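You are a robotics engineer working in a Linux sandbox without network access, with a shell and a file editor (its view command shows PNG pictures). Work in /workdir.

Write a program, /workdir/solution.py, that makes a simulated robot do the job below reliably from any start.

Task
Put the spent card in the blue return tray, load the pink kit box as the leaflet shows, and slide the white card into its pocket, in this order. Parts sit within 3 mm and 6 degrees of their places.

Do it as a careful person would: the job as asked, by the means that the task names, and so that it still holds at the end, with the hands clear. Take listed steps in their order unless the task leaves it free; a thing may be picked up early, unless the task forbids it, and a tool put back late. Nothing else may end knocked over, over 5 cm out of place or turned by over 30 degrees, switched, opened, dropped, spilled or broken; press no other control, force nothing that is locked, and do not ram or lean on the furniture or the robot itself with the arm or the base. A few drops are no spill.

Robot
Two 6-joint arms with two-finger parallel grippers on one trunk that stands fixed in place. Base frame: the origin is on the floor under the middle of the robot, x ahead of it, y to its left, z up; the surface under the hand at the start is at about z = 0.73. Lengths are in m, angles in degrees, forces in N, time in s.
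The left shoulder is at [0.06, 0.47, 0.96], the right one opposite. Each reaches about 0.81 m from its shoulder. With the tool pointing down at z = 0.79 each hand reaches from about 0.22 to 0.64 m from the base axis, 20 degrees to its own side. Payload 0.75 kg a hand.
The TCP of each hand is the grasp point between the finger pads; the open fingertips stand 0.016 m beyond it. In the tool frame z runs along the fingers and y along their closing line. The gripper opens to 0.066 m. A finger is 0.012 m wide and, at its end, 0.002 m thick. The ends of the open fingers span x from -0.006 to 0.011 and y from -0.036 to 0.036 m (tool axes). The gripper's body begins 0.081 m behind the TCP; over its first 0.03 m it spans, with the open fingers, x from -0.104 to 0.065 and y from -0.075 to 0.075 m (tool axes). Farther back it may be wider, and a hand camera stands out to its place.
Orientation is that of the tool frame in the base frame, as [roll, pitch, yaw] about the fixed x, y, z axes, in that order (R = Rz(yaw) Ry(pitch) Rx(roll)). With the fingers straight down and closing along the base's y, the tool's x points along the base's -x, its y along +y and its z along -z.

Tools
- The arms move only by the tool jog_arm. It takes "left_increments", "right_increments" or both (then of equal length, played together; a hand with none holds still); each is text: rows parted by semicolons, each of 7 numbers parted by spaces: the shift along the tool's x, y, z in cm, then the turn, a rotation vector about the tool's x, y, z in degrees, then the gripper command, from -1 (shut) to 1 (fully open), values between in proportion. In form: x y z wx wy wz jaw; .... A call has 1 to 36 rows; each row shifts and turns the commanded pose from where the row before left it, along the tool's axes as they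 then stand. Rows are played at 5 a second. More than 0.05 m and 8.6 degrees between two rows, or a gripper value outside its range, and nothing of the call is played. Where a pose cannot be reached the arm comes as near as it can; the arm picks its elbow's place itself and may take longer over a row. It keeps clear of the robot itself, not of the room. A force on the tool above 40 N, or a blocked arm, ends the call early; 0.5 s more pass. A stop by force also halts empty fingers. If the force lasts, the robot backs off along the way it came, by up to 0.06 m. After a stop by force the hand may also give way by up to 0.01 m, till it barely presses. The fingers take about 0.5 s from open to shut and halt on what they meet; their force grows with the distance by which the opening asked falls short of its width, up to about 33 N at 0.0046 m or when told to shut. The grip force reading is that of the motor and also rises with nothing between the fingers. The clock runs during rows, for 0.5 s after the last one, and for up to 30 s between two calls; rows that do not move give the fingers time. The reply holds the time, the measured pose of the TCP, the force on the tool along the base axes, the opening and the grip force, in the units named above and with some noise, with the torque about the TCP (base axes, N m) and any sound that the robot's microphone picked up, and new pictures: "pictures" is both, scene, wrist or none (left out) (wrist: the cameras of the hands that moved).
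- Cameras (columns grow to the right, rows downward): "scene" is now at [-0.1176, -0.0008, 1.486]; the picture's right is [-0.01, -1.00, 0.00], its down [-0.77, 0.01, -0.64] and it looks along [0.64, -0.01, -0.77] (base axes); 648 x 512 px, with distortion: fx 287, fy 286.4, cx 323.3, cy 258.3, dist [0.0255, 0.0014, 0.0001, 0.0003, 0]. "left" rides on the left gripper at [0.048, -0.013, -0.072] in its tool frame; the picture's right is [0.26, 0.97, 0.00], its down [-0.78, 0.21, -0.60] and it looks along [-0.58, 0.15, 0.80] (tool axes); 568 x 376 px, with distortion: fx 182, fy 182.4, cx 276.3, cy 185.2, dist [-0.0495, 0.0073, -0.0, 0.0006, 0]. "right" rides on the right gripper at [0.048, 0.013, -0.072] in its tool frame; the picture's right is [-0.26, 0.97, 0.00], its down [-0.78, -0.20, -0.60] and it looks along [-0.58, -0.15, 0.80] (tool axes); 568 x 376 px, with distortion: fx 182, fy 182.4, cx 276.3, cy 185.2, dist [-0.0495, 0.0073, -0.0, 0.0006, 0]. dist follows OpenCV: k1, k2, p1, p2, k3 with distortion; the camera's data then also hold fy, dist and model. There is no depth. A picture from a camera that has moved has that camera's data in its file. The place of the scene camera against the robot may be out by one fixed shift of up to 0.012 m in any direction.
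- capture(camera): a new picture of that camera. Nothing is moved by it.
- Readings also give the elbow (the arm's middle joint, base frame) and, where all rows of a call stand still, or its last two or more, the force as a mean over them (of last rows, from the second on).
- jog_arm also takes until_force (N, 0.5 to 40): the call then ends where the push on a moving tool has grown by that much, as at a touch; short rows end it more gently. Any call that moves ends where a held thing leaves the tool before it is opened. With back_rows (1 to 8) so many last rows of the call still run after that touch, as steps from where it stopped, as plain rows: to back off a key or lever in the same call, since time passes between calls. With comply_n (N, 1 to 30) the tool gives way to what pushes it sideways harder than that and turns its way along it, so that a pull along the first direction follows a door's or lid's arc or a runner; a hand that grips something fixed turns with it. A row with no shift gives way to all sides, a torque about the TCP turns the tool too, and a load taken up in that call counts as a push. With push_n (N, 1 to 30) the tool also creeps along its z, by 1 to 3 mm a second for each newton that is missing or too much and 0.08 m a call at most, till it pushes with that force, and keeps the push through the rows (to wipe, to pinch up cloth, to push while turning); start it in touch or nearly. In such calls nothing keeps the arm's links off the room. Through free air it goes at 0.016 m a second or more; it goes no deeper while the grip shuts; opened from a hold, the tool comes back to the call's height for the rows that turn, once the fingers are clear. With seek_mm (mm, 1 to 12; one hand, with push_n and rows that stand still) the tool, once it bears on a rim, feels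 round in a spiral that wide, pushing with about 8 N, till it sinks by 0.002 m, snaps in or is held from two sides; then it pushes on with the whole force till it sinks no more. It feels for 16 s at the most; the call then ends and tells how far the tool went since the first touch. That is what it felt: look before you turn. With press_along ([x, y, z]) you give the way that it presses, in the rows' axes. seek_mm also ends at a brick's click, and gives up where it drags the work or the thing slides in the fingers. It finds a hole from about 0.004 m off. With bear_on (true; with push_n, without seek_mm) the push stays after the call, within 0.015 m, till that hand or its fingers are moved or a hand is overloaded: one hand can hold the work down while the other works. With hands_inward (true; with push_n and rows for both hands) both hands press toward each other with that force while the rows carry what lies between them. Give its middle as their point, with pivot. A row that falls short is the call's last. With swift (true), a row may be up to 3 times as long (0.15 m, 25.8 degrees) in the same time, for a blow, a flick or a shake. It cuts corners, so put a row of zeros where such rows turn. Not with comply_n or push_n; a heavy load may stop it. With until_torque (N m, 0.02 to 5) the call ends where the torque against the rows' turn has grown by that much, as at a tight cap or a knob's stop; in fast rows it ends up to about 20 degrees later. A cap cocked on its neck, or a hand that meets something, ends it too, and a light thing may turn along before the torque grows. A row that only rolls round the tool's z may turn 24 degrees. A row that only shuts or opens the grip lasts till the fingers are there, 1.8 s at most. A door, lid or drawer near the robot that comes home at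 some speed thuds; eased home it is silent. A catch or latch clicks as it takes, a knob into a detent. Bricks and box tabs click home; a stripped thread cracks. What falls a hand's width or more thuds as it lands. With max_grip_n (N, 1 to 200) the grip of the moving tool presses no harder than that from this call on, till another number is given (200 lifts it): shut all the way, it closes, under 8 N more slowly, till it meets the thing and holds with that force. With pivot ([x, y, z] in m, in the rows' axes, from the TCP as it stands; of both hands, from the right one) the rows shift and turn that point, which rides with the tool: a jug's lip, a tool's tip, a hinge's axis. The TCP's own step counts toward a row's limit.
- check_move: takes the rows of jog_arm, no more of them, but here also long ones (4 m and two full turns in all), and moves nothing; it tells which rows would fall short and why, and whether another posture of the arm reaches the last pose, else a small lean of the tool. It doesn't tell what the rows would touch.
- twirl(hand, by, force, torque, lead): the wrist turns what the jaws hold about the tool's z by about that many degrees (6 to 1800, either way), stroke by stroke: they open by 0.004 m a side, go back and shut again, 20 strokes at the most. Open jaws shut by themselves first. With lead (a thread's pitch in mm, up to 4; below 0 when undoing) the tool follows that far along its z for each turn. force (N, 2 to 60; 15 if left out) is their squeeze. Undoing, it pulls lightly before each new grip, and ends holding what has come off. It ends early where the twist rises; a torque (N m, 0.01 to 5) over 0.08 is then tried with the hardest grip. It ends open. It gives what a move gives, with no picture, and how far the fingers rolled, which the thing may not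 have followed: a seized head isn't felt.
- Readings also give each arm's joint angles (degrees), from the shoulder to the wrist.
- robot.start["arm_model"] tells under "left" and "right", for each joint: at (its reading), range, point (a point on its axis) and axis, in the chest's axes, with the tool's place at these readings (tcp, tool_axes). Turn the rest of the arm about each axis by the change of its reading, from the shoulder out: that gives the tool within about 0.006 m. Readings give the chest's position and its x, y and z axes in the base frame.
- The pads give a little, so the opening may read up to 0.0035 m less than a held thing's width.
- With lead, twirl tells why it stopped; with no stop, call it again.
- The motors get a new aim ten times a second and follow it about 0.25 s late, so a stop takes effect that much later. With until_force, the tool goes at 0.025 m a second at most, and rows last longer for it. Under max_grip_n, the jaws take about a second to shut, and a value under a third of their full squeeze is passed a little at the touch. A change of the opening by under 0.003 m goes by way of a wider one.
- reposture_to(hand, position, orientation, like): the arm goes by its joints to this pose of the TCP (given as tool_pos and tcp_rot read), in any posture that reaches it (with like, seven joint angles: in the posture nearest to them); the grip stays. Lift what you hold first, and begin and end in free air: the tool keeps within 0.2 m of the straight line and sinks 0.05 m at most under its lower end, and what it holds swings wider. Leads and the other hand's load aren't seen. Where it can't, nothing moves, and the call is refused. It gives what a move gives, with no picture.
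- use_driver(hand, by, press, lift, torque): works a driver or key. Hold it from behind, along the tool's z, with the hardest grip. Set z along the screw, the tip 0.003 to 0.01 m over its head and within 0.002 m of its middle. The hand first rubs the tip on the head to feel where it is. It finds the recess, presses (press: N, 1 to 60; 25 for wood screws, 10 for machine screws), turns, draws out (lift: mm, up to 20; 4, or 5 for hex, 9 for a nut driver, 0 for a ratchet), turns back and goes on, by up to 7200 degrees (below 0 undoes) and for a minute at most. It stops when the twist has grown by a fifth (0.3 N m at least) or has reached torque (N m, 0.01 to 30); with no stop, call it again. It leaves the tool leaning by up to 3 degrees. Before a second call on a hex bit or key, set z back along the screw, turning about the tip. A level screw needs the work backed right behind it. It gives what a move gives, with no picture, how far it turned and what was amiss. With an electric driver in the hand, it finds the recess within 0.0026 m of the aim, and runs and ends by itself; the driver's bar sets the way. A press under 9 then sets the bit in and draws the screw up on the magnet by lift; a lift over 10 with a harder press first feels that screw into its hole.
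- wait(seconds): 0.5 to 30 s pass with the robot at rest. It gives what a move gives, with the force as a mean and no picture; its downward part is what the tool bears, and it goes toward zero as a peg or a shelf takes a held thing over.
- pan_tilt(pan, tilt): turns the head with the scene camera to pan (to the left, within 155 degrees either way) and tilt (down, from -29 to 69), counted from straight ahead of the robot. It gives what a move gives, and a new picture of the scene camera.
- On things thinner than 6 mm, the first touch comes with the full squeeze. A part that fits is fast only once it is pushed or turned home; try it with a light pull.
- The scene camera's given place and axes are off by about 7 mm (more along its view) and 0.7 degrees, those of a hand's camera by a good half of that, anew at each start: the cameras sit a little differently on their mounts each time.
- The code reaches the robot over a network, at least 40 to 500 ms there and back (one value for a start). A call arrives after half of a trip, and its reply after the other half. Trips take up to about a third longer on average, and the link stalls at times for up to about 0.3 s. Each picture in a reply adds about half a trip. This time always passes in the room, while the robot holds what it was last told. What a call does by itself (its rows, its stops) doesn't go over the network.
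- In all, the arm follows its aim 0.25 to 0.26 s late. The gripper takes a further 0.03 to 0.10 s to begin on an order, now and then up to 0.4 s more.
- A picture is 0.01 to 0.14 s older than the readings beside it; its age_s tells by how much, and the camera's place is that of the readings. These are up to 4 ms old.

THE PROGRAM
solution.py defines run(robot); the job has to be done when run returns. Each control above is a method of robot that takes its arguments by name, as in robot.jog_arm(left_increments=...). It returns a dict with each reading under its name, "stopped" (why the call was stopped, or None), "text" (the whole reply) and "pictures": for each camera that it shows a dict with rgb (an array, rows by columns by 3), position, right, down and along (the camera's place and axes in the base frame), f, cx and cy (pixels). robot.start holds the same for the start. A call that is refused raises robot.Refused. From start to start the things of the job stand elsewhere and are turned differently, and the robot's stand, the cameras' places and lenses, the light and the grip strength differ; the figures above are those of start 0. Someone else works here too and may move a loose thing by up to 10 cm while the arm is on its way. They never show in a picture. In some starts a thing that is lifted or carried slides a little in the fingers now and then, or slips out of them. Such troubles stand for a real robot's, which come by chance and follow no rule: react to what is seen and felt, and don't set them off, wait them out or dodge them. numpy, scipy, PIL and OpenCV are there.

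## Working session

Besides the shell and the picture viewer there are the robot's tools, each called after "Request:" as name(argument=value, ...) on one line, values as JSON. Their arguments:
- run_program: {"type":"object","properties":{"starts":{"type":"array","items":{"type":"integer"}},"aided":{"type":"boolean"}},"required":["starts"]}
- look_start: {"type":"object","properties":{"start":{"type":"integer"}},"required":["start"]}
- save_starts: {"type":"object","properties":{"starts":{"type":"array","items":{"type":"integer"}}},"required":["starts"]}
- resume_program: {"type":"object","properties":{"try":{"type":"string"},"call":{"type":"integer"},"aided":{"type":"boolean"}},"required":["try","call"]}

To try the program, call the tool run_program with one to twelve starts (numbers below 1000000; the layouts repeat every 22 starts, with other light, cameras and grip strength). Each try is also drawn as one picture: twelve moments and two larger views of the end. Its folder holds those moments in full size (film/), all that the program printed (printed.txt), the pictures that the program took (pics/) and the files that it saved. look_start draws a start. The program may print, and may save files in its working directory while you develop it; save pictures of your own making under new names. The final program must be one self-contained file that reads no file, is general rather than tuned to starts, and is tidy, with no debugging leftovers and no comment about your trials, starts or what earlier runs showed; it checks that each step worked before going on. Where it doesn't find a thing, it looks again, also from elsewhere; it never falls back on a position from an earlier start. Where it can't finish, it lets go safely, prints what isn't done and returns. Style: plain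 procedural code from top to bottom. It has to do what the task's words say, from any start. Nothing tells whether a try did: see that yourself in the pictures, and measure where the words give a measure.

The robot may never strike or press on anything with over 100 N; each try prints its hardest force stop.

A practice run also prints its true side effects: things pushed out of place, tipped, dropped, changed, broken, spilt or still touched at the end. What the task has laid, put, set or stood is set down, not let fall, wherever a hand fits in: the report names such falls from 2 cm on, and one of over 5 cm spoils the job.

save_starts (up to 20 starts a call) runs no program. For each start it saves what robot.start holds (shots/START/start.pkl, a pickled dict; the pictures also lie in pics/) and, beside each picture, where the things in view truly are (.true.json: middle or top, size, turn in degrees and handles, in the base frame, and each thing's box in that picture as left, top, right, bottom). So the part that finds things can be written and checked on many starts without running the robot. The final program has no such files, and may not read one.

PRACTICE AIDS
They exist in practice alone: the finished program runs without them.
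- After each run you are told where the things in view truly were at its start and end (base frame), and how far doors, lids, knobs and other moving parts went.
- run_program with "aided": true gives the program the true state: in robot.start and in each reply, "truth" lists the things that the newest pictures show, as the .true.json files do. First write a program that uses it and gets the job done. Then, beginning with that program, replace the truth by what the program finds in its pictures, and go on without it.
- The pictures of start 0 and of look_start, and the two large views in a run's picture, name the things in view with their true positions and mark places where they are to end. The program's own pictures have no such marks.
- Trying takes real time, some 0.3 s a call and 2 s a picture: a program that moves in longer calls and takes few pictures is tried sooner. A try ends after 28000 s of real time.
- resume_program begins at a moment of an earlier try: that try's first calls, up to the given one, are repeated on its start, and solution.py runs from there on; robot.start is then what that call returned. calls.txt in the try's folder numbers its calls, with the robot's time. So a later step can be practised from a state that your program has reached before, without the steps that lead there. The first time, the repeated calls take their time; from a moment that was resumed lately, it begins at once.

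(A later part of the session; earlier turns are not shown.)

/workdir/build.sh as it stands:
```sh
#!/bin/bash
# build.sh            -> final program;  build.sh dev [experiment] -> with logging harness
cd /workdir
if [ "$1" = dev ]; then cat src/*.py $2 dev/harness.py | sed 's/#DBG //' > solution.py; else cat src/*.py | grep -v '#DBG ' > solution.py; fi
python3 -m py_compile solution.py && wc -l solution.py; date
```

```bash
cd /workdir; cat src/30_motion.py
```

```text
# ---------------------------------------------------------------- things and clearance

# A thing's own frame is at the middle of its foot. Plates are long in x and thin in y.
SIZES = {"pin": (0.03, 0.03, 0.05), "stopper": (0.031, 0.027, 0.034), "bump stop": (0.04, 0.04, 0.046),
         "divider": (0.262, 0.003, 0.096), "spent card": (0.21, 0.001, 0.074), "white card": (0.21, 0.001, 0.074),
         "tray": (0.235, 0.11, 0.045), "stand": (0.17, 0.15, 0.03)}
COUNTS = {"pin": 3, "stopper": 3, "bump stop": 2, "divider": 2, "spent card": 1, "white card": 1}
# The parts are stacks of round pieces: radius, foot, top. A stopper's first piece is a hexagon.
PIECES = {"pin": [(0.015, 0, 0.007), (0.01, 0.007, 0.05)], "stopper": [(0.0135, 0, 0.012), (0.0118, 0.012, 0.034)],
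          "bump stop": [(0.02, 0, 0.03), (0.004, 0.03, 0.046)]}


def size_of(thing):
    return np.array(SIZES[thing["kind"]])


def pose_of(thing):
    return tool_of(thing["hand"]) @ thing["pose"] if thing["at"] == "hand" else thing["pose"]


def middle_of(thing):
    return apply(pose_of(thing), size_of(thing) * (0, 0, 0.5))


def at_box(thing):
    return (np.abs(middle_of(thing)[:2]) < np.array(OUTER) + 0.01).all()


def count_of(kind):
    return sum(thing["kind"] == kind for thing in things)


def the(kind):
    return next(thing for thing in things if thing["kind"] == kind)


def add(kind, pose):
    things.append(dict(kind=kind, pose=pose, at="rest"))
    return things[-1]


def lose(thing):
    """Strike a thing that is no longer where it was, and note where to begin the search for it."""
    world["lost at"] = middle_of(thing)
    things[:] = [t for t in things if t is not thing]
    for arm in arms.values():
        if arm["held"] is thing:
            arm["held"] = None


def corners(size):
    return np.array(list(itertools.product((-0.5, 0.5), (-0.5, 0.5), (0, 1)))) * size


def skin(low, high, step=0.012):
    """Points all over the faces of a block."""
    grid = np.array(list(itertools.product(*[np.linspace(a, b, int(np.ceil((b - a) / step)) + 1) for a, b in zip(low, high)])))
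    return grid[(np.isclose(grid, low) | np.isclose(grid, high)).any(1)]


def block(low, high, pose=SAME):
    low, high = np.array(low, float), np.array(high, float)
    return inverse(pose @ shift(*(low + high) / 2)), (high - low) / 2


BODY_BLOCKS = [((-0.02, -0.074, -0.1), (0.02, 0.074, -0.08)), ((-0.03, -0.035, -0.1), (0.032, 0.035, -0.085)),
               ((-0.04, -0.02, -0.135), (0.015, 0.02, -0.1)), ((-0.11, -0.022, -0.137), (-0.04, 0.022, -0.096))]
BODY = np.vstack([skin(*b) for b in BODY_BLOCKS])
WRIST = skin((-0.025, -0.033, -0.035), (0.07, 0.033, 0.035), 0.02)
FORE = np.vstack([skin((-0.11, -0.033, -0.035), (0, 0.033, 0.03), 0.025), skin((-0.3, -0.02, -0.02), (-0.11, 0.02, 0.02), 0.04)])
UPPER = skin((-0.04, -0.05, 0), (0.09, 0.05, 0.34), 1)
LENS = skin((-0.009, -0.009, -0.018), (0.009, 0.009, 0), 0.009)
FINGER = np.array([(x, y, z) for z in np.r_[0.016:-0.076:-0.0065] for x in
                   np.linspace(np.interp(-z, (-0.016, 0.055, 0.076), (-0.002, -0.027, -0.02)),
                               np.interp(-z, (-0.016, 0.035, 0.05, 0.062, 0.076), (0.009, 0.018, 0.03, 0.023, 0.02)), 3)
                   for y in (np.interp(-z, (-0.016, 0.06), (0, 0.006)), np.interp(-z, (-0.016, 0.035), (0.002, 0.0235)))])


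def stacked(blocks):
    return np.array([b[0] for b in blocks]), np.array([b[1] for b in blocks])


def box_walls():
    return [block(*b, half) for half in (np.eye(4), turn("z", 180)) for b in (
        ((INNER[0], -OUTER[1], 0), (OUTER[0], OUTER[1], RIM)), ((-OUTER[0], RIM_INNER[1], 0), (OUTER[0], OUTER[1], RIM)),
        ((-OUTER[0], INNER[1], 0), (OUTER[0], OUTER[1], RIM - 0.012)))]


def fixtures():
    """The table with what may stand on it unseen, the box on its track, the leaflet and the robot's own plate."""
    return box_walls() + [
        block((-1, -2, -1), (1, 2, world["unseen"])), block((-0.195, -0.215, 0), (0.2, 0.215, 0.042)),
        block((-0.17, -0.205, 0), (0.17, 0.205, 0.07)), block((-0.14, -0.19, 0), (0.14, 0.19, FOAM)),
        block((-0.16, -0.114, 0.133), (-0.148, 0.114, 0.182)), block((0.19, -0.23, 0), (0.5, 0.23, 0.6)),
        block((-1, -1, 0), (0.182, 1, 0.872), world["base"])]


def blocks_of(thing, pose):
    x, y, z = size_of(thing) * (0.5, 0.5, 1)
    if thing["kind"] == "tray":
        return [block(*b, pose @ half) for half in (np.eye(4), turn("z", 180))
                for b in (((x - 0.006, -y, 0), (x, y, z)), ((-x, y - 0.006, 0), (x, y, z)))]
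    if thing["kind"] in NESTS:
        return [block((-0.9 * r, -0.9 * r, low), (0.9 * r, 0.9 * r, high), pose) for r, low, high in PIECES[thing["kind"]]]
    return [block((-x, -y, 0), (x, y, z), pose)]


def arm_blocks(hand):
    tool, frames = true_chain(hand, arms[hand]["q"])
    return [block(*b, tool) for b in BODY_BLOCKS] + [
        block((-0.03, -0.057, -0.08), (0.065, 0.057, 0.016), tool), block(WRIST.min(0), WRIST.max(0), frames[4]),
        block(FORE.min(0), FORE.max(0), frames[3])]


def obstacles(hand, but=()):
    """All that an arm and what it holds must keep clear of; with no hand named, all but the arms."""
    blocks = fixtures() + (arm_blocks(OTHER[hand]) if hand else [])
    for thing in things:
        if not (hand and thing is arms[hand]["held"]) and not any(thing is t for t in but):
            blocks += blocks_of(thing, pose_of(thing))
    return stacked(blocks)


def distance(points, blocks, most=0.06):
    """The least distance between points and blocks, up to a limit; below zero where they overlap."""
    frames, halves = blocks
    points = np.ascontiguousarray(points.T)
    low, high = points.min(1), points.max(1)
    away = np.abs(frames[:, :3, :3] @ (low + high) / 2 + frames[:, :3, 3]) - halves
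    near = (away - np.abs(frames[:, :3, :3]) @ (high - low) / 2).max(1) < most
    if not near.any():
        return most
    gap = np.abs(frames[near, :3, :3] @ points + frames[near, :3, 3:]) - halves[near, :, None]
    deepest = gap.max(1).min()
    return deepest if deepest < 0 else min(np.sqrt(np.square(np.maximum(gap, 0)).sum(1).min()), most)


def clearance(hand, q, width, blocks, load=None, nimble=1, least=0.06):
    """How near the arm comes to the blocks at these joint readings, if nearer than least.

    load are points that ride with the tool; the fingers' distance counts nimble times.
    """
    if q is None:
        return -1.0
    tool, frames = true_chain(hand, q)
    finger = FINGER + [0, width / 2, 0]
    groups = [apply(tool, np.vstack([finger, finger * [1, -1, 1]])),
              apply(tool, np.vstack([BODY, apply(mount_of(hand), LENS)])),
              np.vstack([apply(frames[4], WRIST), apply(frames[3], FORE)])]
    for points, factor in zip(groups + ([] if load is None else [apply(tool, load)]), (nimble, 1, 1, 1)):
        least = min(least, distance(points, blocks, least / factor) * factor)
        if least < 0:
            break
    return least


def load_of(hand):
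    held = arms[hand]["held"]
    if held is None:
        return None
    x, y, z = size_of(held) * (0.5, 0.5, 1)
    return apply(held["pose"], skin((-x, -y, 0), (x, y, z)))


# ---------------------------------------------------------------- moving

MOST_LAG = np.array([0.4, 1.2, 1.0, 0.7, 0.6, 0.7]) * DEG


def lag_of(hand, q):
    """How far friction and weight keep each joint off its command, after a turn forward and after a turn back."""
    held = arms[hand]["held"]
    reach = UPPER_ARM[0] * np.cos(q[1]) + UPPER_ARM[2] * np.sin(q[1]) + FOREARM * np.sin(q[1] + q[2])
    load = 0.25 * (held is not None and "card" not in held["kind"])
    usual = [[-0.1, 2.8 * reach - 0.85 + load, -0.2, -0.1, 0.1, -0.1], [0.1, 5.6 * reach + load, 0.45, 0.1, 0.45, 0.1]]
    return np.array(usual) * DEG + arms[hand]["lag"]


def heed(reply):
    """Keep a move's readings, and strike what has slipped out of a hand."""
    note(reply)
    for hand in HANDS:
        if f"({hand} hand): the held thing left" in (reply["stopped"] or "") and arms[hand]["held"] is not None:
            lose(arms[hand]["held"])
    return reply


def reset_command(hand):
    """Rows count from the commanded pose, which no reading tells; so command the pose in which the arm rests as it is."""
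    arm, robot = arms[hand], world["robot"]
    arm["command"] = pose = chain(hand, arm["q"] - lag_of(hand, arm["q"]).mean(0))[0]
    angles = [np.arctan2(pose[2, 1], pose[2, 2]) / DEG, np.arcsin(-pose[2, 0]) / DEG, yaw_of(pose)]
    try:
        reply = heed(robot.reposture_to(hand=hand, position=pose[:3, 3].tolist(), orientation=np.array(angles).tolist(), like=arm["joints"]))
        arm["unsure"] = bool(reply["stopped"])
    except robot.Refused:
        arm["unsure"] = True
    #DBG dbg('  reset', hand, arm["unsure"])
    if arm["unsure"]:
        arm["command"] = chain(hand, arm["q"])[0]


def play(hand, commands, rest=0):
    """Send the arm through these joint commands."""
    arm, rows = arms[hand], []
    pose = arm["command"]
    for q in commands:
        goal = chain(hand, q)[0]
        step = untwist(inverse(pose) @ goal)
        count = int(max(np.linalg.norm(step[:3]) / 0.045, np.linalg.norm(step[3:]) / (8 * DEG))) + 1
        for k in range(count):
            after = blend(pose, goal, 1 / (count - k))
            rows.append(untwist(inverse(pose) @ after) * np.repeat([100, 1 / DEG], 3))
            pose = after
    rows += [np.zeros(6)] * rest
    for k in range(0, len(rows), 36):
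        text = "; ".join(" ".join(f"{v:.5f}" for v in (*row, arm["jaw"])) for row in rows[k:k + 36])
        reply = heed(world["robot"].jog_arm(**{hand + "_increments": text}))
        arm["unsure"] |= "out of reach" in reply["text"]
        if reply["stopped"]:
            for each in arms.values():
                each["unsure"] = True
            raise Trouble(f"the {hand} arm {reply['stopped']}")
    arm["command"] = pose


def straying(hand, q, off):
    """How far the joints have strayed together, judged by how far the elbow is off.

    The straighter the arm, the more they can do so while the tool stays where it is.
    """
    axes = joint_twists(chain(hand, q)[1], np.zeros(3))[3:]
    together = np.r_[0, -0.5, 1, np.linalg.lstsq(axes[:, 3:], -0.5 * axes[:, 2], rcond=0.1)[0]]
    return together * off / (1 + 7 * np.sin(q[2] / 2 - 5.6 * DEG) ** 2)


def follow(hand, path, rest=0):
    """Go through these joint readings. Each joint trails its command, so that leads by as much; what is left over is learned."""
    arm = arms[hand]
    if arm["unsure"]:
        reset_command(hand)
    command, last, commands, way = solve_joints(hand, arm["command"]), arm["q"], [], np.zeros(6)
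    command = last if np.isnan(command).any() else command
    astray = straying(hand, last, last[2] - command[2] - lag_of(hand, last)[:, 2].mean())
    command = command + astray
    for q in path:
        moving = np.abs(q - last) > 0.07 * DEG
        way = np.where(moving, np.sign(q - last), way)
        command = np.where(moving, q - np.where(way > 0, *lag_of(hand, q)), command)
        command[2] = max(command[2], JOINT_LOW[2] + DEG)
        last = np.where(moving, q, last)
        commands.append(command if way[2] else command - astray)
    play(hand, commands, rest)
    shares = np.where([way > 0, way < 0], [0.6, 0.8, 0.7, 0.6, 0.6, 0.6], [0.45, 0.1, 0.35, 0.45, 0.45, 0.45])
    miss = arm["q"] - last - straying(hand, last, arm["q"][2] - last[2])
    arm["lag"] = np.clip(arm["lag"] + shares * miss * (way != 0), -MOST_LAG, MOST_LAG)


def straight(hand, start, goal, step):
    """The joint readings along a straight line of the tool, or None if it leaves the arm's range."""
    move = untwist(inverse(start) @ goal)
    count = int(max(np.linalg.norm(move[:3]) / step, np.linalg.norm(move[3:]) / (step * 200 * DEG))) + 1
    path = [joints_for(hand, within_reach(hand, blend(start, goal, (k + 1) / count), REACH + 0.002)) for k in range(count)]
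    return None if any(q is None for q in path) else path


def glide(hand, goal, step=0.008, rest=1):
    """Move the tool along a straight line, by so much a row."""
    path = straight(hand, tool_of(hand), goal, step)
    if path is None:
        raise Trouble(f"the {hand} arm does not reach")
    follow(hand, path, rest)


def steer(hand, goal, points):
    """Take these points of the tool a short way to where the goal has them.

    Waist and elbow move in jerks, so they keep still and the wrist makes up for them, if that tilts the tool but little.
    """
    start, free = arms[hand]["q"], [1, 3, 4, 5]
    q, weights = start.copy(), np.r_[np.tile([1, 1, 0.4], len(points)), [0.01] * 3]
    for _ in range(3):
        tool, frames = true_chain(hand, q)
        now = apply(tool, points)
        slope = np.vstack([joint_twists(frames, point)[:3] for point in now] + [joint_twists(frames, now[0])[3:]])
        miss = np.r_[(apply(goal, points) - now).ravel(), untwist(goal @ inverse(tool))[3:]]
        q[free] += np.linalg.lstsq(slope[:, free] * weights[:, None], miss * weights, rcond=None)[0]
    far = np.linalg.norm(apply(goal, points) - apply(tool_of(hand), points), axis=1).max() > 0.03
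    tilted = np.linalg.norm(miss[-3:]) > (3.5 if len(points) == 1 else 1.5) * DEG
    #DBG dbg('    steer', 'far' * int(far), 'tilt %.1f' % (np.linalg.norm(miss[-3:]) / DEG), 'el %.0f' % (q[2] / DEG))
    if far or tilted or np.abs(miss * weights).max() > 0.0008 or (q < JOINT_LOW).any() or (q > JOINT_HIGH).any():
        glide(hand, goal, 0.005)
    else:
        follow(hand, sweep(start, q, 0.005), rest=1)


def miss_of(hand, goal, points):
    return apply(tool_of(hand), points) - apply(goal, points)


def settle(hand, goal, points, tolerance):
    """Correct the pose till these points of the tool are within the tolerance of where they should be; height matters less.

    Gives how far off they are left. Being held up by something is not learned as friction.
    """
    lag = arms[hand]["lag"]
    for tries in range(4):
        #DBG dbg('    settle', miss_of(hand, goal, points).ravel() * 1e3)
        miss = np.linalg.norm(miss_of(hand, goal, points) * [1, 1, 0.3], axis=1).max()
        if miss < tolerance * (1 + 0.25 * tries) or tries == 3:
            break
        steer(hand, goal, points)
    miss = np.abs(miss_of(hand, goal, points)).max()
    if miss > 0.003:
        arms[hand]["lag"] = lag
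    return miss


def descend(hand, goal, points):
    """Lower the tool slowly toward a pose where it may meet something."""
    lag = arms[hand]["lag"]
    for _ in range(2):
        steer(hand, goal, points)
        if miss_of(hand, goal, points)[:, 2].max() < 0.002:
            return
    arms[hand]["lag"] = lag


def rise(hand, height):
    """Lift the tool straight up."""
    goal = shift(0, 0, height) @ tool_of(hand)
    for _ in range(3):
        if goal[2, 3] - tool_of(hand)[2, 3] > 0.008:
            glide(hand, goal)


def span(a, b):
    """Roughly how far the hand's parts move between two postures."""
    return np.linalg.norm((b - a) * (0.65, 0.65, 0.5, 0.2, 0.22, 0.16), axis=-1)


def sweep(a, b, step=0.04):
    count = int(span(a, b) / step) + 1
    return [a + (b - a) * (k + 1) / count for k in range(count)]


def ways_out(hand, pose):
    """Postures a little way back and up from a pose."""
    found = []
    for back, up in itertools.product((0, 0.03, 0.07), (0, 0.015, 0.04, 0.08, 0.13, 0.2)):
        q = joints_for(hand, within_reach(hand, shift(0, 0, up) @ pose @ shift(0, 0, -back), REACH - 0.002))
        if q is not None and q[4] > 14 * DEG and back + up:
            found.append(q)
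    return found


def route(hand, end, blocks, margin, growth):
    """The shortest way to a posture through a roadmap. Out of a narrow place at either end, the gap grows to the margin."""
    arm = arms[hand]
    load, width = load_of(hand), max(arm["width"], (arm["jaw"] + 1) / 2 * OPEN)
    ends, stride = np.array([arm["q"], end]), 0.045 if load is None else 0.022
    room = np.array([clearance(hand, q, width, blocks, load) for q in ends])

    def spare(q):
        gap = clearance(hand, q, width, blocks, load)
        return gap if gap >= min(margin, *(room * 0.7 - 0.001 - 0.3 * np.maximum(-room, 0) + growth * span(ends, q))) else None

    def walk(a, b):
        if any(spare(a + (b - a) * share) is None for share in (0.5, 0.25, 0.75)):
            return None
        share, path, length = 0, [a], span(a, b) + 1e-9
        while share < 1:
            gap = spare(path[-1])
            if gap is None:
                return None
            share = min(share + np.clip(min(gap, 0.015 + span(ends, path[-1]).min() / 2), 0.01, stride) / length, 1)
            path.append(a + (b - a) * share)
        return path[1:]

    shares = DICE.random((70, 1)) + DICE.normal(size=(70, 6)) * 0.25
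    aloft = ends[0] + np.clip(shares, 0, 1) * (ends[1] - ends[0]) + DICE.normal(size=(70, 6)) * 10 * DEG
    aloft[:, 1] -= DICE.random(70) * 55 * DEG
    aloft[:, 2] += DICE.random(70) * 35 * DEG
    nodes = ways_out(hand, tool_of(hand)) + ways_out(hand, true_chain(hand, end)[0]) + list(np.clip(aloft, JOINT_LOW + 10 * DEG, JOINT_HIGH - 5 * DEG))
    nodes = np.array(list(ends) + [q for q in nodes if spare(q) is not None])
    # A load is best carried low and over the table.
    x, _, z = np.array([true_chain(hand, q)[0][:3, 3] for q in nodes]).T
    risk = (load is not None) * (np.clip((-0.19 - x) / 0.04, 0, 2) + 5 * np.maximum(z - 0.25, 0))
    cost, legs = span(nodes[:, None], nodes) * (1 + risk + risk[:, None]) + 0.01, {}
    for _ in range(600):
        after = dijkstra(cost, indices=1, return_predecessors=True)[1]
        if after[0] < 0:
            break
        a, path = 0, []
        while a != 1:
            b = after[a]
            if (a, b) not in legs:
                legs[a, b] = walk(nodes[a], nodes[b])
            if legs[a, b] is None:
                cost[a, b] = cost[b, a] = np.inf
                break
            a, path = b, path + legs[a, b]
        else:
            return path
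    return None


def travel(hand, goal, but=()):
    """Go to a pose by a way that keeps well clear of everything."""
    end = joints_for(hand, goal)
    if end is None:
        raise Trouble(f"the {hand} arm does not reach")
    arms[hand]["lag"] = arms[hand]["lag"] * 0.7
    for margin, growth in ((0.028, 0.1), (0.018, 0.1), (0.018, 0.03), (0.01, 0.015), (0.005, 0)):
        path = route(hand, end, obstacles(hand, but), margin, growth)
        if path is not None:
            return follow(hand, path, rest=2)
    raise Trouble(f"the {hand} arm finds no clear way")


def grip(hand, width, rest=4):
    """Open or shut the fingers to this width."""
    arms[hand]["jaw"] = float(np.clip(2 * width / OPEN - 1, -1, 1))
    play(hand, [], rest)


def home_pose(hand):
    return world["base"] @ shift(0.33, 0.5 * SIDE[hand], 1.08) @ pointing(0, 0)


def go_home(hand):
    if np.linalg.norm(tool_of(hand)[:3, 3] - home_pose(hand)[:3, 3]) > 0.03:
        travel(hand, home_pose(hand))


def get_ready():
    """Clear the head's view, find the box, and calibrate both arms on it."""
    for hand in HANDS:
        follow(hand, sweep(arms[hand]["q"], joints_for(hand, home_pose(hand))), rest=1)
    find_box()
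    for hand in HANDS:
        s, seen, fingers = SIDE[hand], 0, 0
        for x, y, z, swing, tilt, roll in ((-0.1, 0.08, 0.29, 0, 0, 0), (-0.12, 0.12, 0.28, 0, -12, 50),
                                           (-0.16, 0.02, 0.28, -35, 22, -25), (-0.05, 0.08, 0.27, 35, 25, 20),
                                           (-0.02, 0.03, 0.26, 0, 40, 0), (-0.1, 0.16, 0.27, 10, 5, -45)):
            pose = shift(x, s * y, z) @ pointing(heading_to(hand, (x, s * y)) + s * swing, tilt) @ turn("z", s * roll)
            travel(hand, within_reach(hand, pose, 0.59))
            view = hand_view(hand)
            if fingers < 2:
                fingers += sight_fingers(hand, view)
                view["pose"] = tool_of(hand) @ mount_of(hand)
            seen += sight_box(hand, view, rough=seen < 3)
        if seen < 4 or not fingers:
            raise Trouble(f"the {hand} camera does not make out the box")
        arms[hand]["settled"] = True
        calibrate(hand)
        go_home(hand)
```

```bash
cd /workdir; ./build.sh; cp solution.py tmp/final_027.py; cat dev/ev.py; cat p.sh; cat dev/e14.py; cat dev/off.py; cat dev/feas.py | head -60
```

```text
2201 solution.py
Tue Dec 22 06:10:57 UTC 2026
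"""short story of the drops in a run: ev.py RUN [start...]"""
import sys,glob,re,os
for d in sorted(glob.glob('/workdir/runs/%03d_*'%int(sys.argv[1]))):
    if sys.argv[2:] and d.split('start')[1] not in sys.argv[2:]: continue
    out=[];n=0;want=False;last=None;rep=0
    for ln in open(d+'/printed.txt'):
        m=re.match(r'\[(\d+)\]\s*(.*)',ln)
        if m: n=int(m[1])
        s=None
        if m and m[2].startswith('DROP'): s='\n  %d DROP %s'%(n,re.sub(r'\.\d|\| yaw.*','',m[2][5:])); want=True
        elif m and m[2].startswith('truth') and want:
            T=eval(m[2][5:]); s='->'+' '.join('%s/%d'%(str(t[0]).replace(' ',''),t[2]) for t in T if t[2]>3 or (t[0][2]>99)); want=False
        elif m and m[2].startswith('SHOVE'): s='%d SHOVE'%n
        elif m and m[2].startswith('DEADEND'): s='%d DEAD %s'%(n,m[2][8:]); want=True
        elif ln.startswith('Setback') and 'purpose' not in ln and 'no hand gets' not in ln: s=re.sub(r'the (pin|stopper|bump stop) |the |stopped in row.*?\): ','',ln[9:].strip()[:-1])[:38]
        elif 'Traceback' in ln: s='CRASH'
        if s and s==last: rep+=1; continue
        if s:
            if rep: out[-1]+=' x%d'%(rep+1)
            rep=0; last=s; out.append(('%d '%n if ln.startswith('Set') else '')+s)
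    print(os.path.basename(d),'; '.join(out))
#!/bin/bash
# p.sh run start from to : printed lines whose call number is in the range
f=$(printf /workdir/runs/%03d_start%s/printed.txt $1 $2)
awk -v a=$3 -v b=$4 '{ if (match($0,/^\[[0-9]+\]/)) n=substr($0,2,RLENGTH-2)+0; if (n>=a && n<=b && $0 !~ /^ *$/) print }' $f | grep -v -E "${X:-settle}" | sed -E 's/ +/ /g; s/\[ /[/g' | cut -c1-${W:-200}

# experiment: let each part fall once on its way, to practise the recovery
_follow,_hover,_plan,_achieve=follow,hover,plan,achieve
_X=dict(arm=False,left=0,R=None,force=False)
def follow(hand,path,rest=0):
    if not _X['arm']: return _follow(hand,path,rest)
    _X['arm']=False; n=max(1,int(_X['R'].uniform(.1,1)*len(path))); th=arms[hand]['held']
    _follow(hand,path[:n]); arms[hand]['jaw']=min(1,2*(arms[hand]['width']+.012)/OPEN-1); dbg('DROP',th['kind'],fmt(pose_of(th)))
    lose(th); _follow(hand,path[n:n+3] or path[-1:],rest=5); _X['force']=True
    world['robot'].capture(camera='scene'); tell(th['kind'])
    raise Trouble('dropped on purpose')
def hover(hand,place,tool):
    if _X['left'] and arms[hand]['held']['kind'] in NESTS and place['at']=='goal': _X['arm']=True; _X['left']=0
    _hover(hand,place,tool)
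def plan(choice,goal,fallen,slack=False):
    if _X['force'] and fallen and choice[0]['at']=='rest' and at_box(choice[0]) and lean_of(choice[0]['pose'])>12 and not slack:
        _X['force']=False
        if _X['R'].random()<.6: return None
    return _plan(choice,goal,fallen,slack)
def achieve(goal):
    k=goal['kind']
    if _X['R'] is None: _X['R']=np.random.default_rng(int(abs(world['base'][0,3])*1e7))
    if k not in NESTS and k!='spent card': return
    if not any(t['kind']==k and t['at']!='goal' for t in things) and count_of(k)==COUNTS[k]: return
    _X['left']=_X['R'].random()<{'pin':.6,'stopper':.5,'bump stop':1}.get(k,0)
    try: _achieve(goal)
    except DeadEnd as e:
        dbg('DEADEND',e); world['robot'].capture(camera='scene'); tell(k)
        for h in HANDS:
            if arms[h]['held'] is not None: attempt(set_aside,h)
        if count_of(k)<COUNTS[k]: COUNTS[k]=count_of(k)
        else: choice_for(k)[0]['at']='goal'
"""offline helpers: load a run's log into the solution's state"""
import sys,glob,pickle,types,numpy as np,cv2
sys.path.insert(0,'/workdir'); sys.path.insert(0,'/workdir/dev')
from show import load,rdir
from montage import mont
S=types.ModuleType('S')
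exec(compile(''.join(open(f).read() for f in sorted(glob.glob('/workdir/src/*.py'))).replace('#DBG ',''),'SRC','exec'),S.__dict__)
S.dbg=print; S.world['res']=(0,0)
S.fmt=lambda P:'(%.1f %.1f %.1f | yaw %.1f lean %.1f)'%(*(P[:3,3]*1e3),S.yaw_of(P),S.lean_of(P))
globals().update({k:v for k,v in S.__dict__.items() if not k.startswith('__')})
np.set_printoptions(suppress=True,linewidth=200,precision=2)
def state(L,i,calfrom=None):
    r=L[i]; c=L[calfrom if calfrom is not None else min(i+1,len(L)-1)]
    S.world.update(base=c["base"],head=c["head"],unseen=0,setbacks=0)
    for h in HANDS:
        S.arms[h]=dict(shoulder=np.array([0.06,0.47*SIDE[h],0.96]),cal=c['cal'][h][0].copy(),mount=c['cal'][h][1],held=None,sights=[],settled=True,jaw=1.,prior=c["cal"][h][0].copy(),doubt=np.diag((CAL_SPREAD*.1)**2),lag=np.zeros((2,6)))
    for k in range(i+1):
        if 'left_tool_pos' in L[k] or 'right_tool_pos' in L[k]: note(L[k])
    S.things[:]=[dict(t) for t in r.get('things',[])]
    for t in S.things:
        if t['at']=='hand': S.arms[t['hand']]['held']=t
def getview(L,i,cam,calfrom=None):
    state(L,i,calfrom); p=L[i]['pictures'][cam]; p=dict(p,rgb=p['rgb'])
    if cam=='scene': return as_view(p,S.world['head'])
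    v=as_view(p,tool_of(cam)@mount_of(cam))
    for s in finger_solids(S.arms[cam]['width']): blank(v,v['free'],apply(inverse(mount_of(cam)),s))
    blank_arm(v,OTHER[cam])
    return dict(v,hand=cam,q=S.arms[cam]['q'])
def rectify(v,origin,ex,ey,xr,yr,ppm=5000,grid=.01,gamma=1):
    xs=np.arange(*xr,1/ppm); ys=np.arange(*yr,1/ppm)[::-1]
    P=np.array(origin)+xs[None,:,None]*np.array(ex)+ys[:,None,None]*np.array(ey)
    uv=pixels(v,P).astype(np.float32)
    im=cv2.remap(v['rgb'],uv[...,0],uv[...,1],cv2.INTER_CUBIC)[:,:,::-1]
    im=(255*(im/255.)**gamma).astype(np.uint8).copy()
    for x in np.arange(np.ceil(xr[0]/grid)*grid,xr[1],grid):
        u=int((x-xr[0])*ppm); cv2.putText(im,'%d'%round(x*1e3),(u-8,12),0,.4,(0,255,0),1)
        for y in np.arange(np.ceil(yr[0]/grid)*grid,yr[1],grid):
            w=int((yr[1]-y)*ppm); cv2.circle(im,(u,w),1,(0,255,0),-1); cv2.putText(im,'%d'%round(y*1e3),(0,w+4),0,.4,(0,255,0),1)
    return im
def crop(v,centre,half=50,sc=6,pts=(),gamma=1):
    c=np.round(centre).astype(int); M=np.array([[sc,0,-(c[0]-half)*sc],[0,sc,-(c[1]-half)*sc]],float)
    im=cv2.warpAffine(v['rgb'][:,:,::-1],M,(2*half*sc,2*half*sc),flags=cv2.INTER_CUBIC)
    im=(255*(im/255.)**gamma).astype(np.uint8).copy()
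    for k,P in enumerate(pts):
        for u in np.array(P).reshape(-1,2): cv2.circle(im,tuple(np.clip(M@[*u,1],-9999,9999).round().astype(int)),1,((0,0,255),(0,255,0),(255,100,0),(0,255,255))[k%4],-1)
    return im
def save(ims,cols,sc=1,name='a'): mont(ims,cols,f'/workdir/tmp/{name}.png',sc)
def truths(L,i=0):
    T0={}
    for t in L[i]['truth']: T0.setdefault(t['name'],[]).append(t)
    return T0
import os,sys,time; sys.path.insert(0,'/workdir/dev')
from off import *
from layouts import layout
def setup(s):
    T=layout(s); B=np.array(T['spent card'][0]['centre'])*[1,1,0]+[.152,0,.73]
    L=load(7) if 'L7' not in globals() else L7; globals()['L7']=L
    state(L,62); S.world['base']=shift(*-B)
    for h in HANDS: S.arms[h]['cal'][:]=0
    S.things.clear()
    names={'flanged pin':'pin','hex stopper':'stopper','bump stop':'bump stop','divider':'divider','order card':'white card','spent card':'spent card'}
    for n,k in names.items():
        for t in T[n]:
            S.things.append(dict(kind=k,at='rest',pose=shift(*(np.r_[t['centre'][:2],t['foot_top_z'][0]]-B))@turn('z',t['yaw']+(90 if k in('divider','stopper') else 0))))
    t=T['blue return tray'][0];S.things.append(dict(kind='tray',at='rest',pose=shift(*(np.r_[t['top'][:2],.73]-B))@turn('z',t['yaw'])))
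    return B
def tilt(g): return int(round(np.arctan2(-g['pose'][0,2],-g['pose'][2,2])/DEG))
def desc(g):
    p=apply(inverse(g['pose']),PAD)*1e3
    return '%s%d^%d%s'%(g['hand'][0].upper(),tilt(g),round(p[2]),'' if g['kind'] in NESTS else '@%d'%round(-p[0]))
def chainof(g,pl,goal):
    s=desc(g)
    while pl['at']!='goal': g,pl=pl['next']; s+='>'+desc(g)
    return s+('s%d'%round(pl['short']*1e3) if pl.get('short') else '')+'l'*('giver' in pl)
if __name__=='__main__':
  for s in [int(a) for a in sys.argv[1:]] or range(22):
    B=setup(s); t0=time.time(); out=[]
    d=[t for t in S.things if t['kind']=='divider']; w=[t for t in S.things if t['kind']=='white card'][0]
    S.things.append(dict(kind='stand',at='rest',pose=min(d,key=lambda t:np.linalg.norm(t['pose'][:3,3]-w['pose'][:3,3]))['pose']@shift(0,0,-.008)))
    goals=[(p['kind'],p) for p in goals_in_order()]; goals[0][1].update(tray_place())
    for k,goal in goals:
        if os.environ.get('K') and k not in os.environ['K']:
            [t for t in S.things if t['kind']==k and t['at']=='rest'][0].update(at='goal',pose=goal['pose']); continue
        c=[t for t in S.things if t['kind']==k and t['at']=='rest']; goal['kind']=k
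        t,g,tool,pl=plan(c,goal,False) or plan(c,goal,True) or (c[0],None,None,None); m=S.world['merit']
        out.append('FAIL' if g is None else '%s(%.0f)'%(chainof(g,pl,goal),-m))
        t.update(at='goal',pose=goal['pose'])
    print(s,B[:2],' '.join(out),'%.0fs'%(time.time()-t0),flush=True)
```

```bash
cd /workdir; cat dev/harness.py; ls runs/027_start0 | head; python3 dev/ev.py 27 0 7 | cut -c1-200 | head -90
```

```text
import pickle as _pk, time as _time, traceback as _tb, sys as _sys
_LOG=[]
class _Rec:
    def __init__(s,robot):
        s._r=robot; s.start=robot.start; s.Refused=robot.Refused; _LOG.append(dict(robot.start,call='start',args={},tag='start'))
    def __getattr__(s,name):
        def f(**k):
            fr=_sys._getframe(1); st=[]
            while fr and len(st)<9 and fr.f_code.co_name not in('run','_main'): st.append(fr.f_code.co_name); fr=fr.f_back
            snap=_pk.dumps(({a:b for a,b in world.items() if a not in('robot','views')},arms,things)) if name!='capture' and any(n in st for n in('travel','grip')) else None
            t0=_time.time(); r=getattr(s._r,name)(**k); r['wall']=_time.time()-t0
            _LOG.append(dict(r,call=name,args=k,state=snap,tag='<'.join(st),cal={h:(a['cal'].copy(),a['mount'].copy()) for h,a in arms.items()},base=world.get('base'),head=world.get('head'),
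                things=[{a:(b.copy() if isinstance(b,np.ndarray) else b) for a,b in t.items()} for t in things]))
            return r
        return f
def dbg(*a): print(f'[{len(_LOG)-1}]',*a)
def fmt(P): return '(%.1f %.1f %.1f | yaw %.1f lean %.1f)'%(*(P[:3,3]*1e3),yaw_of(P),lean_of(P))
def truth(): 
    return next((r['truth'] for r in reversed(_LOG) if r.get('truth')),[])
np.set_printoptions(suppress=True,linewidth=200,precision=2)
_main=run
def run(robot):
    t=_time.process_time(); w=_time.time()
    try: _main(_Rec(robot))
    except Exception: print(_tb.format_exc())
    finally:
        _dump(); print('cpu',_time.process_time()-t,'wall',_time.time()-w,'calls',len(_LOG),'pics',sum(len(r.get('pictures',())) for r in _LOG)); print(' \n'*3000)
def restore(rundir,k):
    """dev only: take up the state that an earlier try had just before its call k+1"""
    L=_pk.load(open('/workdir/runs/'+rundir+'/log.pkl','rb')); st=L[k+1]['state']
    w,a,t=_pk.loads(st); world.update(w); arms.update(a); things[:]=t; _LOG[0]['truth0']=L[0].get('truth0',L[0].get('truth'))
def tell(kind):
    n={'pin':'flanged pin','stopper':'hex stopper','white card':'order card'}.get(kind,kind)
    T0=_LOG[0].get('truth0') or _LOG[0].get('truth')
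    if not T0: return
    c=[t for t in T0 if t['name']=='spent card'][0]; B=np.array(c['centre'])*[1,1,0]+[.152,0,.73]
    dbg('  truth',[(np.round((np.r_[t['centre'][:2],t['foot_top_z'][0]]-B)*1e3).astype(int).tolist(),t['yaw'],t['tilt']) for t in truth() if t['name']==n and 'centre' in t])

def _dump():
    out=[]
    for r in _LOG:
        r=dict(r)
        if r.get('pictures'): r['pictures']={c:dict(p,rgb=cv2.imencode('.jpg',p['rgb'],[cv2.IMWRITE_JPEG_QUALITY,97,cv2.IMWRITE_JPEG_SAMPLING_FACTOR,cv2.IMWRITE_JPEG_SAMPLING_FACTOR_444])[1]) for c,p in r['pictures'].items()}
        out.append(r)
    _pk.dump(out,open('log.pkl','wb'))
calls.txt
film
film.png
log.pkl
pics
printed.txt
solution.py
027_start0 
  113 DROP pin (67 77 144 ; ->[58,38,98]/96; 263 no hand can bring to its place x9; 312 DEAD the pin does not get to its place; ->[58,37,98]/96; 
  324 DROP stopper (72 -62 224 ; ->[84,-74,106]/0; 406 does not go in x4; 701 has turned in fingers; 
  749 DROP stopper (-7 -15 155 ; ->[-2,-13,106]/0; 
  835 DROP stopper (-76 -69 208 ; ->[-73,-64,106]/0; 
  883 DROP bump stop (-9 -53 185 ; ->[-4,-48,106]/0; 
  926 DROP bump stop (-63 -135 276 ; ->[-60,-135,106]/0
027_start7 
  117 DROP pin (-68 -55 140 ; ->[-30,-37,98]/97; 132 SHOVE; 255 has turned in fingers; 
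  298 DROP pin (-8 75 144 ; ->[-13,82,106]/0 [-15,7,91]/105; 336 no hand can bring to its place x9; 384 DEAD the pin does not get to its place; ->[-15,7,91]/105; 394 right arm held thing left tool; co
  442 DROP stopper (-12 -16 161 ; ->[-15,-38,106]/0; 528 has turned in fingers x5; 801 does not go in; 839 has turned in fingers; 911 does not go in; 913 DEAD the stopper does not get to its place; ->
  944 DROP stopper (-221 -79 169 ; ->; 
  1010 DROP bump stop (-14 -339 108 ; ->[-57,-332,-4]/90; 
  1055 DROP bump stop (-30 -424 181 ; ->[45,-446,-8]/90
```

```bash
cd /workdir; export OPENBLAS_NUM_THREADS=1; cat dev/drops.py | head -30; for n in 21 22 23 24 25 26; do echo == $n; grep -H -E "held thing left|Giving|Not in place" runs/0${n}_*/printed.txt | cut -c6-150; done
```

```text
import sys,glob,pickle,os,numpy as np
lo=int(sys.argv[1])
for d in sorted(glob.glob('/workdir/runs/*')):
    if int(os.path.basename(d)[:3])<lo or not os.path.exists(d+'/log.pkl'): continue
    try: L=pickle.load(open(d+'/log.pkl','rb'))
    except Exception as e: continue
    ev=[]; n=0; prev=None
    for i,r in enumerate(L):
        held=[t for t in r.get('things',[]) if t['at']=='hand']
        k=(held[0]['kind'],held[0]['hand']) if held else None
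        if k and k!=prev: n+=1
        prev=k
        txt=r.get('text','')
        if 'left the tool' in txt or 'thud' in txt: ev.append('%d %s %s%s'%(i,k,r['tag'][12:26],' thud'*('thud' in txt)))
    print(os.path.basename(d),'carries',n,ev)
== 21
021_start66/printed.txt:Setback: the right arm stopped in row 9 (right hand): the held thing left the tool; the commanded pose is now the measure
021_start66/printed.txt:Setback: the right arm stopped in row 14 (right hand): the held thing left the tool; the commanded pose is now the measur
021_start66/printed.txt:Setback: the right arm stopped in row 1 (right hand): the held thing left the tool; the commanded pose is now the measure
021_start68/printed.txt:Setback: the right arm stopped in row 10 (right hand): the held thing left the tool; the commanded pose is now the measur
021_start69/printed.txt:Setback: the left arm stopped in row 9 (left hand): the held thing left the tool; the commanded pose is now the measured 
021_start69/printed.txt:Setback: the right arm stopped in row 10 (right hand): the held thing left the tool; the commanded pose is now the measur
021_start69/printed.txt:Giving up: the bump stop does not get to its place.
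021_start69/printed.txt:Not in place: bump stop, divider, divider, white card.
021_start76/printed.txt:Setback: the left arm stopped in row 1 (left hand): the held thing left the tool; the commanded pose is now the measured 
021_start79/printed.txt:Giving up: the spent card does not get to its place.
021_start79/printed.txt:Not in place: spent card, pin, pin, pin, stopper, stopper, stopper, bump stop, bump stop, divider, divider, white card.
021_start85/printed.txt:Giving up: the pin does not get to its place.
021_start85/printed.txt:Not in place: pin, stopper, stopper, stopper, bump stop, bump stop, divider, divider, white card.
== 22
== 23
== 24
024_start111/printed.txt:Setback: the right arm stopped in row 19 (right hand): the held thing left the tool; the commanded pose is now the measu
024_start111/printed.txt:Giving up: the bump stop does not get to its place.
024_start111/printed.txt:Not in place: bump stop, divider, divider, white card.
024_start119/printed.txt:Setback: the left arm stopped in row 14 (left hand): the held thing left the tool; the commanded pose is now the measure
024_start119/printed.txt:Giving up: the pin does not get to its place.
024_start119/printed.txt:Not in place: pin, stopper, stopper, stopper, bump stop, bump stop, divider, divider, white card.
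024_start121/printed.txt:Setback: the left arm stopped in row 19 (left hand): the held thing left the tool; the commanded pose is now the measure
024_start121/printed.txt:Setback: the right arm stopped in row 10 (right hand): the held thing left the tool; the commanded pose is now the measu
024_start121/printed.txt:Setback: the right arm stopped in row 9 (right hand): the held thing left the tool; the commanded pose is now the measur
024_start122/printed.txt:Setback: the left arm stopped in row 10 (left hand): the held thing left the tool; the commanded pose is now the measure
024_start124/printed.txt:Giving up: the white card does not get to its place.
024_start124/printed.txt:Not in place: white card.
== 25
== 26
026_start127/printed.txt:Giving up: the white card does not get to its place.
026_start127/printed.txt:Not in place: white card.
026_start131/printed.txt:Setback: the right arm stopped in row 1 (right hand): the held thing left the tool; the commanded pose is now the measur
026_start131/printed.txt:Setback: the right arm stopped in row 9 (right hand): the held thing left the tool; the commanded pose is now the measur
026_start134/printed.txt:Setback: the right arm stopped in row 1 (right hand): the held thing left the tool; the commanded pose is now the measur
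```

```bash
cd /workdir; X="settle|steer|part\?|fallen\?|stage" W=220 ./p.sh 27 0 113 312 | head -70
```

```text
[113] DROP pin (67.7 77.1 144.4 | yaw 148.0 lean 14.0)
[115] truth [([-154, -317, 4], 167.0, 0), ([-159, -538, 0], -26.0, 0), ([58, 38, 98], 174.0, 96)]
Setback: dropped on purpose.
[115] SETBACK 246.5
[115] truth [([-154, -317, 4], 167.0, 0), ([-159, -538, 0], -26.0, 0), ([58, 38, 98], 174.0, 96)]
[171] truth [([-154, -317, 4], 167.0, 0), ([-159, -538, 0], -26.0, 0), ([58, 38, 98], 174.0, 96)]
[171] PLAN pin (-155.2 -540.8 3.0 | yaw -0.0 lean 0.0) -19.7 right take [-0. 0. 27.] (-154.5 -537.2 37.7 | yaw 80.0 lean 134.0) -> rest (0.0 55.0 105.6 | yaw 0.0 lean 0.0)
[174] locate pin (-155.6 -541.0 0.9 | yaw -0.0 lean 0.0) moved [-0.44 -0.16 -2.03 -0. -0.04 -0. ] 163 0.69 0.65 ('nobox', 0) 
[176] locate pin (-155.6 -540.9 1.1 | yaw 0.0 lean 0.1) moved [0.02 0.07 0.18 -0.01 -0.06 -0. ] 325 0.70 0.64 ('nobox', 0) 
[180] locate pin (-156.3 -540.9 21.3 | yaw -0.4 lean 1.0) moved [-0.06 -0.79 -0.03 -1.25 0.26 0.01] 141 0.75 0.57 ('nobox', 0) w 18.5
[180] PLAN pin (-156.3 -540.9 21.3 | yaw -0.4 lean 1.0) -15.6 right carry [-0.11 -0.06 28.25] (-2.1 52.3 141.6 | yaw -130.1 lean 135.3) -> rest (0.0 55.0 105.6 | yaw 0.0 lean 0.0)
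[183] locate pin (-3.6 52.6 145.7 | yaw 149.4 lean 0.3) moved [-0.01 0.8 -0.24 -0.53 0.06 -0.02] 139 0.61 0.61 (131, 0.72) w 18.5
[185] locate pin (-1.7 55.6 116.5 | yaw 150.6 lean 2.0) moved [-0.03 0.01 0.35 -1.31 0.46 0.08] 139 0.68 0.66 (96, 0.58) w 18.5
[188] locate pin (1.8 56.2 106.9 | yaw 150.0 lean 2.1) moved [-0.57 -1.05 -0.05 0.01 0.25 0.12] 139 0.61 0.67 ('nobox', 82) w 18.5
[190] PLAN pin (-0.0 55.0 105.6 | yaw 150.0 lean 0.0) -7.6 left take [0. 0. 34.] (-1.3 56.1 148.0 | yaw 140.0 lean 148.0) -> goal (70.0 110.0 94.0 | yaw 0.0 lean 0.0)
[193] locate pin (3.3 54.7 106.8 | yaw 150.0 lean 0.0) moved [-2.99 -1.41 1.18 0.01 -0.02 -0. ] 171 0.71 0.60 (282, 0.9) 
[195] locate pin (2.9 55.1 107.7 | yaw 150.0 lean 0.1) moved [0.55 -0.14 0.92 0.02 -0.02 -0. ] 342 0.67 0.58 (251, 0.85) 
[199] locate pin (3.2 54.9 129.1 | yaw 150.3 lean 0.9) moved [-1.87 0.39 -1.05 0.69 0.69 0.22] 129 0.74 0.66 (214, 0.85) w 18.7
[199] PLAN pin (3.2 54.9 129.1 | yaw 150.3 lean 0.9) -1.3 left carry [1.47 0.01 34.69] (67.0 110.7 137.1 | yaw 159.3 lean 148.6) -> goal (70.0 110.0 94.0 | yaw 0.0 lean 0.0)
[201] locate pin (61.8 112.3 132.0 | yaw 169.7 lean 0.4) moved [-0.24 0.19 -0.1 0.3 0.17 0.11] 129 0.74 0.68 (153, 0.82) w 18.7
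[203] locate pin (71.4 110.2 114.4 | yaw 170.3 lean 1.7) moved [0.11 -0.01 0.04 0.03 -0.02 0.01] 129 0.75 0.71 (120, 0.77) w 18.7
[207] locate pin (69.4 109.7 94.9 | yaw 169.8 lean 0.4) moved [1.96 -0.34 0.4 -0.4 -1.1 -0.07] 53 0.79 0.52 ('nobox', 51) w 18.7
[210] seat pin 1 [('(-0.2 -0.1 0.8 | yaw 0.0 lean 0.9)', '0.70'), ('(-0.2 -0.2 0.6 | yaw 0.0 lean 1.3)', '0.71'), ('(-0.5 -0.1 0.7 | yaw 0.0 lean 0.8)', '0.70')]
[210] truth [([-154, -317, 4], 167.0, 0), ([70, 110, 94], 143.0, 0), ([58, 38, 98], 174.0, 96)]
[210] PLAN pin (-153.1 -316.1 -0.3 | yaw 0.0 lean 0.0) -12.7 right take [0. 0. 27.] (-153.5 -315.8 35.3 | yaw 140.0 lean 156.0) -> rest (0.0 -55.0 105.6 | yaw 0.0 lean 0.0)
[213] locate pin (-153.7 -317.1 4.1 | yaw 0.0 lean 0.0) moved [-0.63 -1.02 4.34 0.01 0.02 0. ] 167 0.75 0.84 ('nobox', 0) 
[215] locate pin (-154.0 -316.9 4.6 | yaw 0.0 lean 0.0) moved [-0.27 0.27 0.54 -0.01 0. 0. ] 333 0.75 0.80 ('nobox', 0) 
[219] locate pin (-154.6 -315.2 28.6 | yaw 0.1 lean 0.5) moved [-1.11 0.46 0.95 -0.34 -0.41 0.02] 123 0.66 0.65 ('nobox', 0) w 18.9
[219] PLAN pin (-154.6 -315.2 28.6 | yaw 0.1 lean 0.5) -11.1 right carry [2.23 -1.4 26.46] (1.4 -53.4 140.6 | yaw -140.2 lean 156.4) -> rest (0.0 -55.0 105.6 | yaw 0.0 lean 0.0)
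[222] locate pin (-5.7 -63.4 145.9 | yaw 79.5 lean 1.2) moved [-0.69 0.89 0.21 0.7 0.56 -0.09] 124 0.67 0.68 (211, 0.86) w 18.9
[224] locate pin (-0.5 -55.8 115.1 | yaw 80.2 lean 0.9) moved [-0.24 0.2 0.18 -0.08 -0.04 0.01] 124 0.65 0.63 (149, 0.75) w 18.9
[227] locate pin (1.7 -53.6 107.1 | yaw 80.2 lean 0.1) moved [0.31 -0.16 0.02 -0.77 -0.79 0. ] 124 0.60 0.65 (130, 0.76) w 18.8
[229] PLAN pin (-0.0 -55.0 105.6 | yaw 80.0 lean 0.0) -3.0 left take [-0. 0. 27.] (-2.4 -52.2 140.3 | yaw 130.0 lean 134.0) -> goal (0.0 110.0 94.0 | yaw 0.0 lean 0.0)
[232] locate pin (2.8 -54.5 106.8 | yaw 80.0 lean 0.0) moved [0.97 -2.65 1.19 -0.01 0.01 -0. ] 165 0.72 0.57 (152, 0.71) 
[234] locate pin (2.2 -54.8 106.4 | yaw 80.0 lean 0.0) moved [-0.35 0.53 -0.41 -0. 0.01 0. ] 329 0.65 0.58 (124, 0.64) 
[239] locate pin (2.4 -53.4 131.2 | yaw 79.9 lean 0.4) moved [-0.3 -0.29 0.01 0.19 0.23 0.11] 142 0.63 0.63 (117, 0.68) w 19.0
[239] PLAN pin (2.4 -53.4 131.2 | yaw 79.9 lean 0.4) -1.0 left carry [-0.14 -0.03 25.77] (-3.1 108.1 127.4 | yaw -150.3 lean 133.2) -> goal (0.0 110.0 94.0 | yaw 0.0 lean 0.0)
[241] locate pin (-1.3 111.3 131.3 | yaw 160.5 lean 2.8) moved [-0.01 0.01 -1.22 2.17 -1. 0.24] 133 0.60 0.59 ('nobox', 59) w 19.0
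[243] locate pin (-0.9 109.6 112.0 | yaw 160.4 lean 5.0) moved [0.18 0.32 -0.32 2.04 -1.19 0.18] 130 0.58 0.52 ('nobox', 43) w 19.0
[246] locate pin (0.5 106.9 103.2 | yaw 159.7 lean 4.1) moved [0.7 1.23 0.65 0.26 -0.04 0.04] 129 0.63 0.53 ('nobox', 44) w 19.0
[246] SNAG [0.46 -3.07 10.19]
[251] locate pin (0.4 110.2 128.5 | yaw 160.5 lean 2.4) moved [-1.92 -2.53 -0.32 -1.59 1.71 0.04] 207 0.56 0.48 (343, 0.91) w 19.0
[254] locate pin (0.7 107.2 113.4 | yaw 159.8 lean 3.1) moved [0.58 0.62 -0.21 0.52 -0.86 -0.1 ] 193 0.55 0.44 (294, 0.86) w 19.0
[259] locate pin (-0.3 108.5 95.3 | yaw 159.7 lean 2.6) moved [0.33 0.52 0.85 -0.67 0.25 -0.11] 51 0.63 0.47 (285, 0.89) w 19.0
[263] seat pin 2 [('(-0.3 -0.7 0.0 | yaw -0.0 lean 0.9)', '0.52'), ('(-0.6 -1.2 0.0 | yaw -0.0 lean 1.5)', '0.52'), ('(-1.1 -2.1 -0.2 | yaw -0.0 lean 2.0)', '0.51')]
[263] truth [([2, 109, 94], -38.0, 0), ([71, 109, 94], 143.0, 0), ([58, 37, 98], 174.0, 96)]
Setback: no hand can bring the pin to its place.
[263] SETBACK 613.5
[263] truth [([2, 109, 94], -38.0, 0), ([71, 109, 94], 143.0, 0), ([58, 37, 98], 174.0, 96)]
Setback: no hand can bring the pin to its place.
[263] SETBACK 613.5
[263] truth [([2, 109, 94], -38.0, 0), ([71, 109, 94], 143.0, 0), ([58, 37, 98], 174.0, 96)]
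[276] truth [([2, 109, 94], -38.0, 0), ([71, 109, 94], 143.0, 0), ([58, 37, 98], 174.0, 96)]
Setback: no hand can bring the pin to its place.
[276] SETBACK 694.1
[276] truth [([2, 109, 94], -38.0, 0), ([71, 109, 94], 143.0, 0), ([58, 37, 98], 174.0, 96)]
Setback: no hand can bring the pin to its place.
[276] SETBACK 694.1
[276] truth [([2, 109, 94], -38.0, 0), ([71, 109, 94], 143.0, 0), ([58, 37, 98], 174.0, 96)]
[288] truth [([2, 109, 94], -38.0, 0), ([71, 109, 94], 143.0, 0), ([58, 37, 98], 174.0, 96)]
Setback: no hand can bring the pin to its place.
[288] SETBACK 770.4
[288] truth [([2, 109, 94], -38.0, 0), ([71, 109, 94], 143.0, 0), ([58, 37, 98], 174.0, 96)]
Setback: no hand can bring the pin to its place.
[288] SETBACK 770.4
[288] truth [([2, 109, 94], -38.0, 0), ([71, 109, 94], 143.0, 0), ([58, 37, 98], 174.0, 96)]
[300] truth [([2, 109, 94], -38.0, 0), ([71, 109, 94], 143.0, 0), ([58, 37, 98], 174.0, 96)]
Setback: no hand can bring the pin to its place.
[300] SETBACK 846.9
[300] truth [([2, 109, 94], -38.0, 0), ([71, 109, 94], 143.0, 0), ([58, 37, 98], 174.0, 96)]
```

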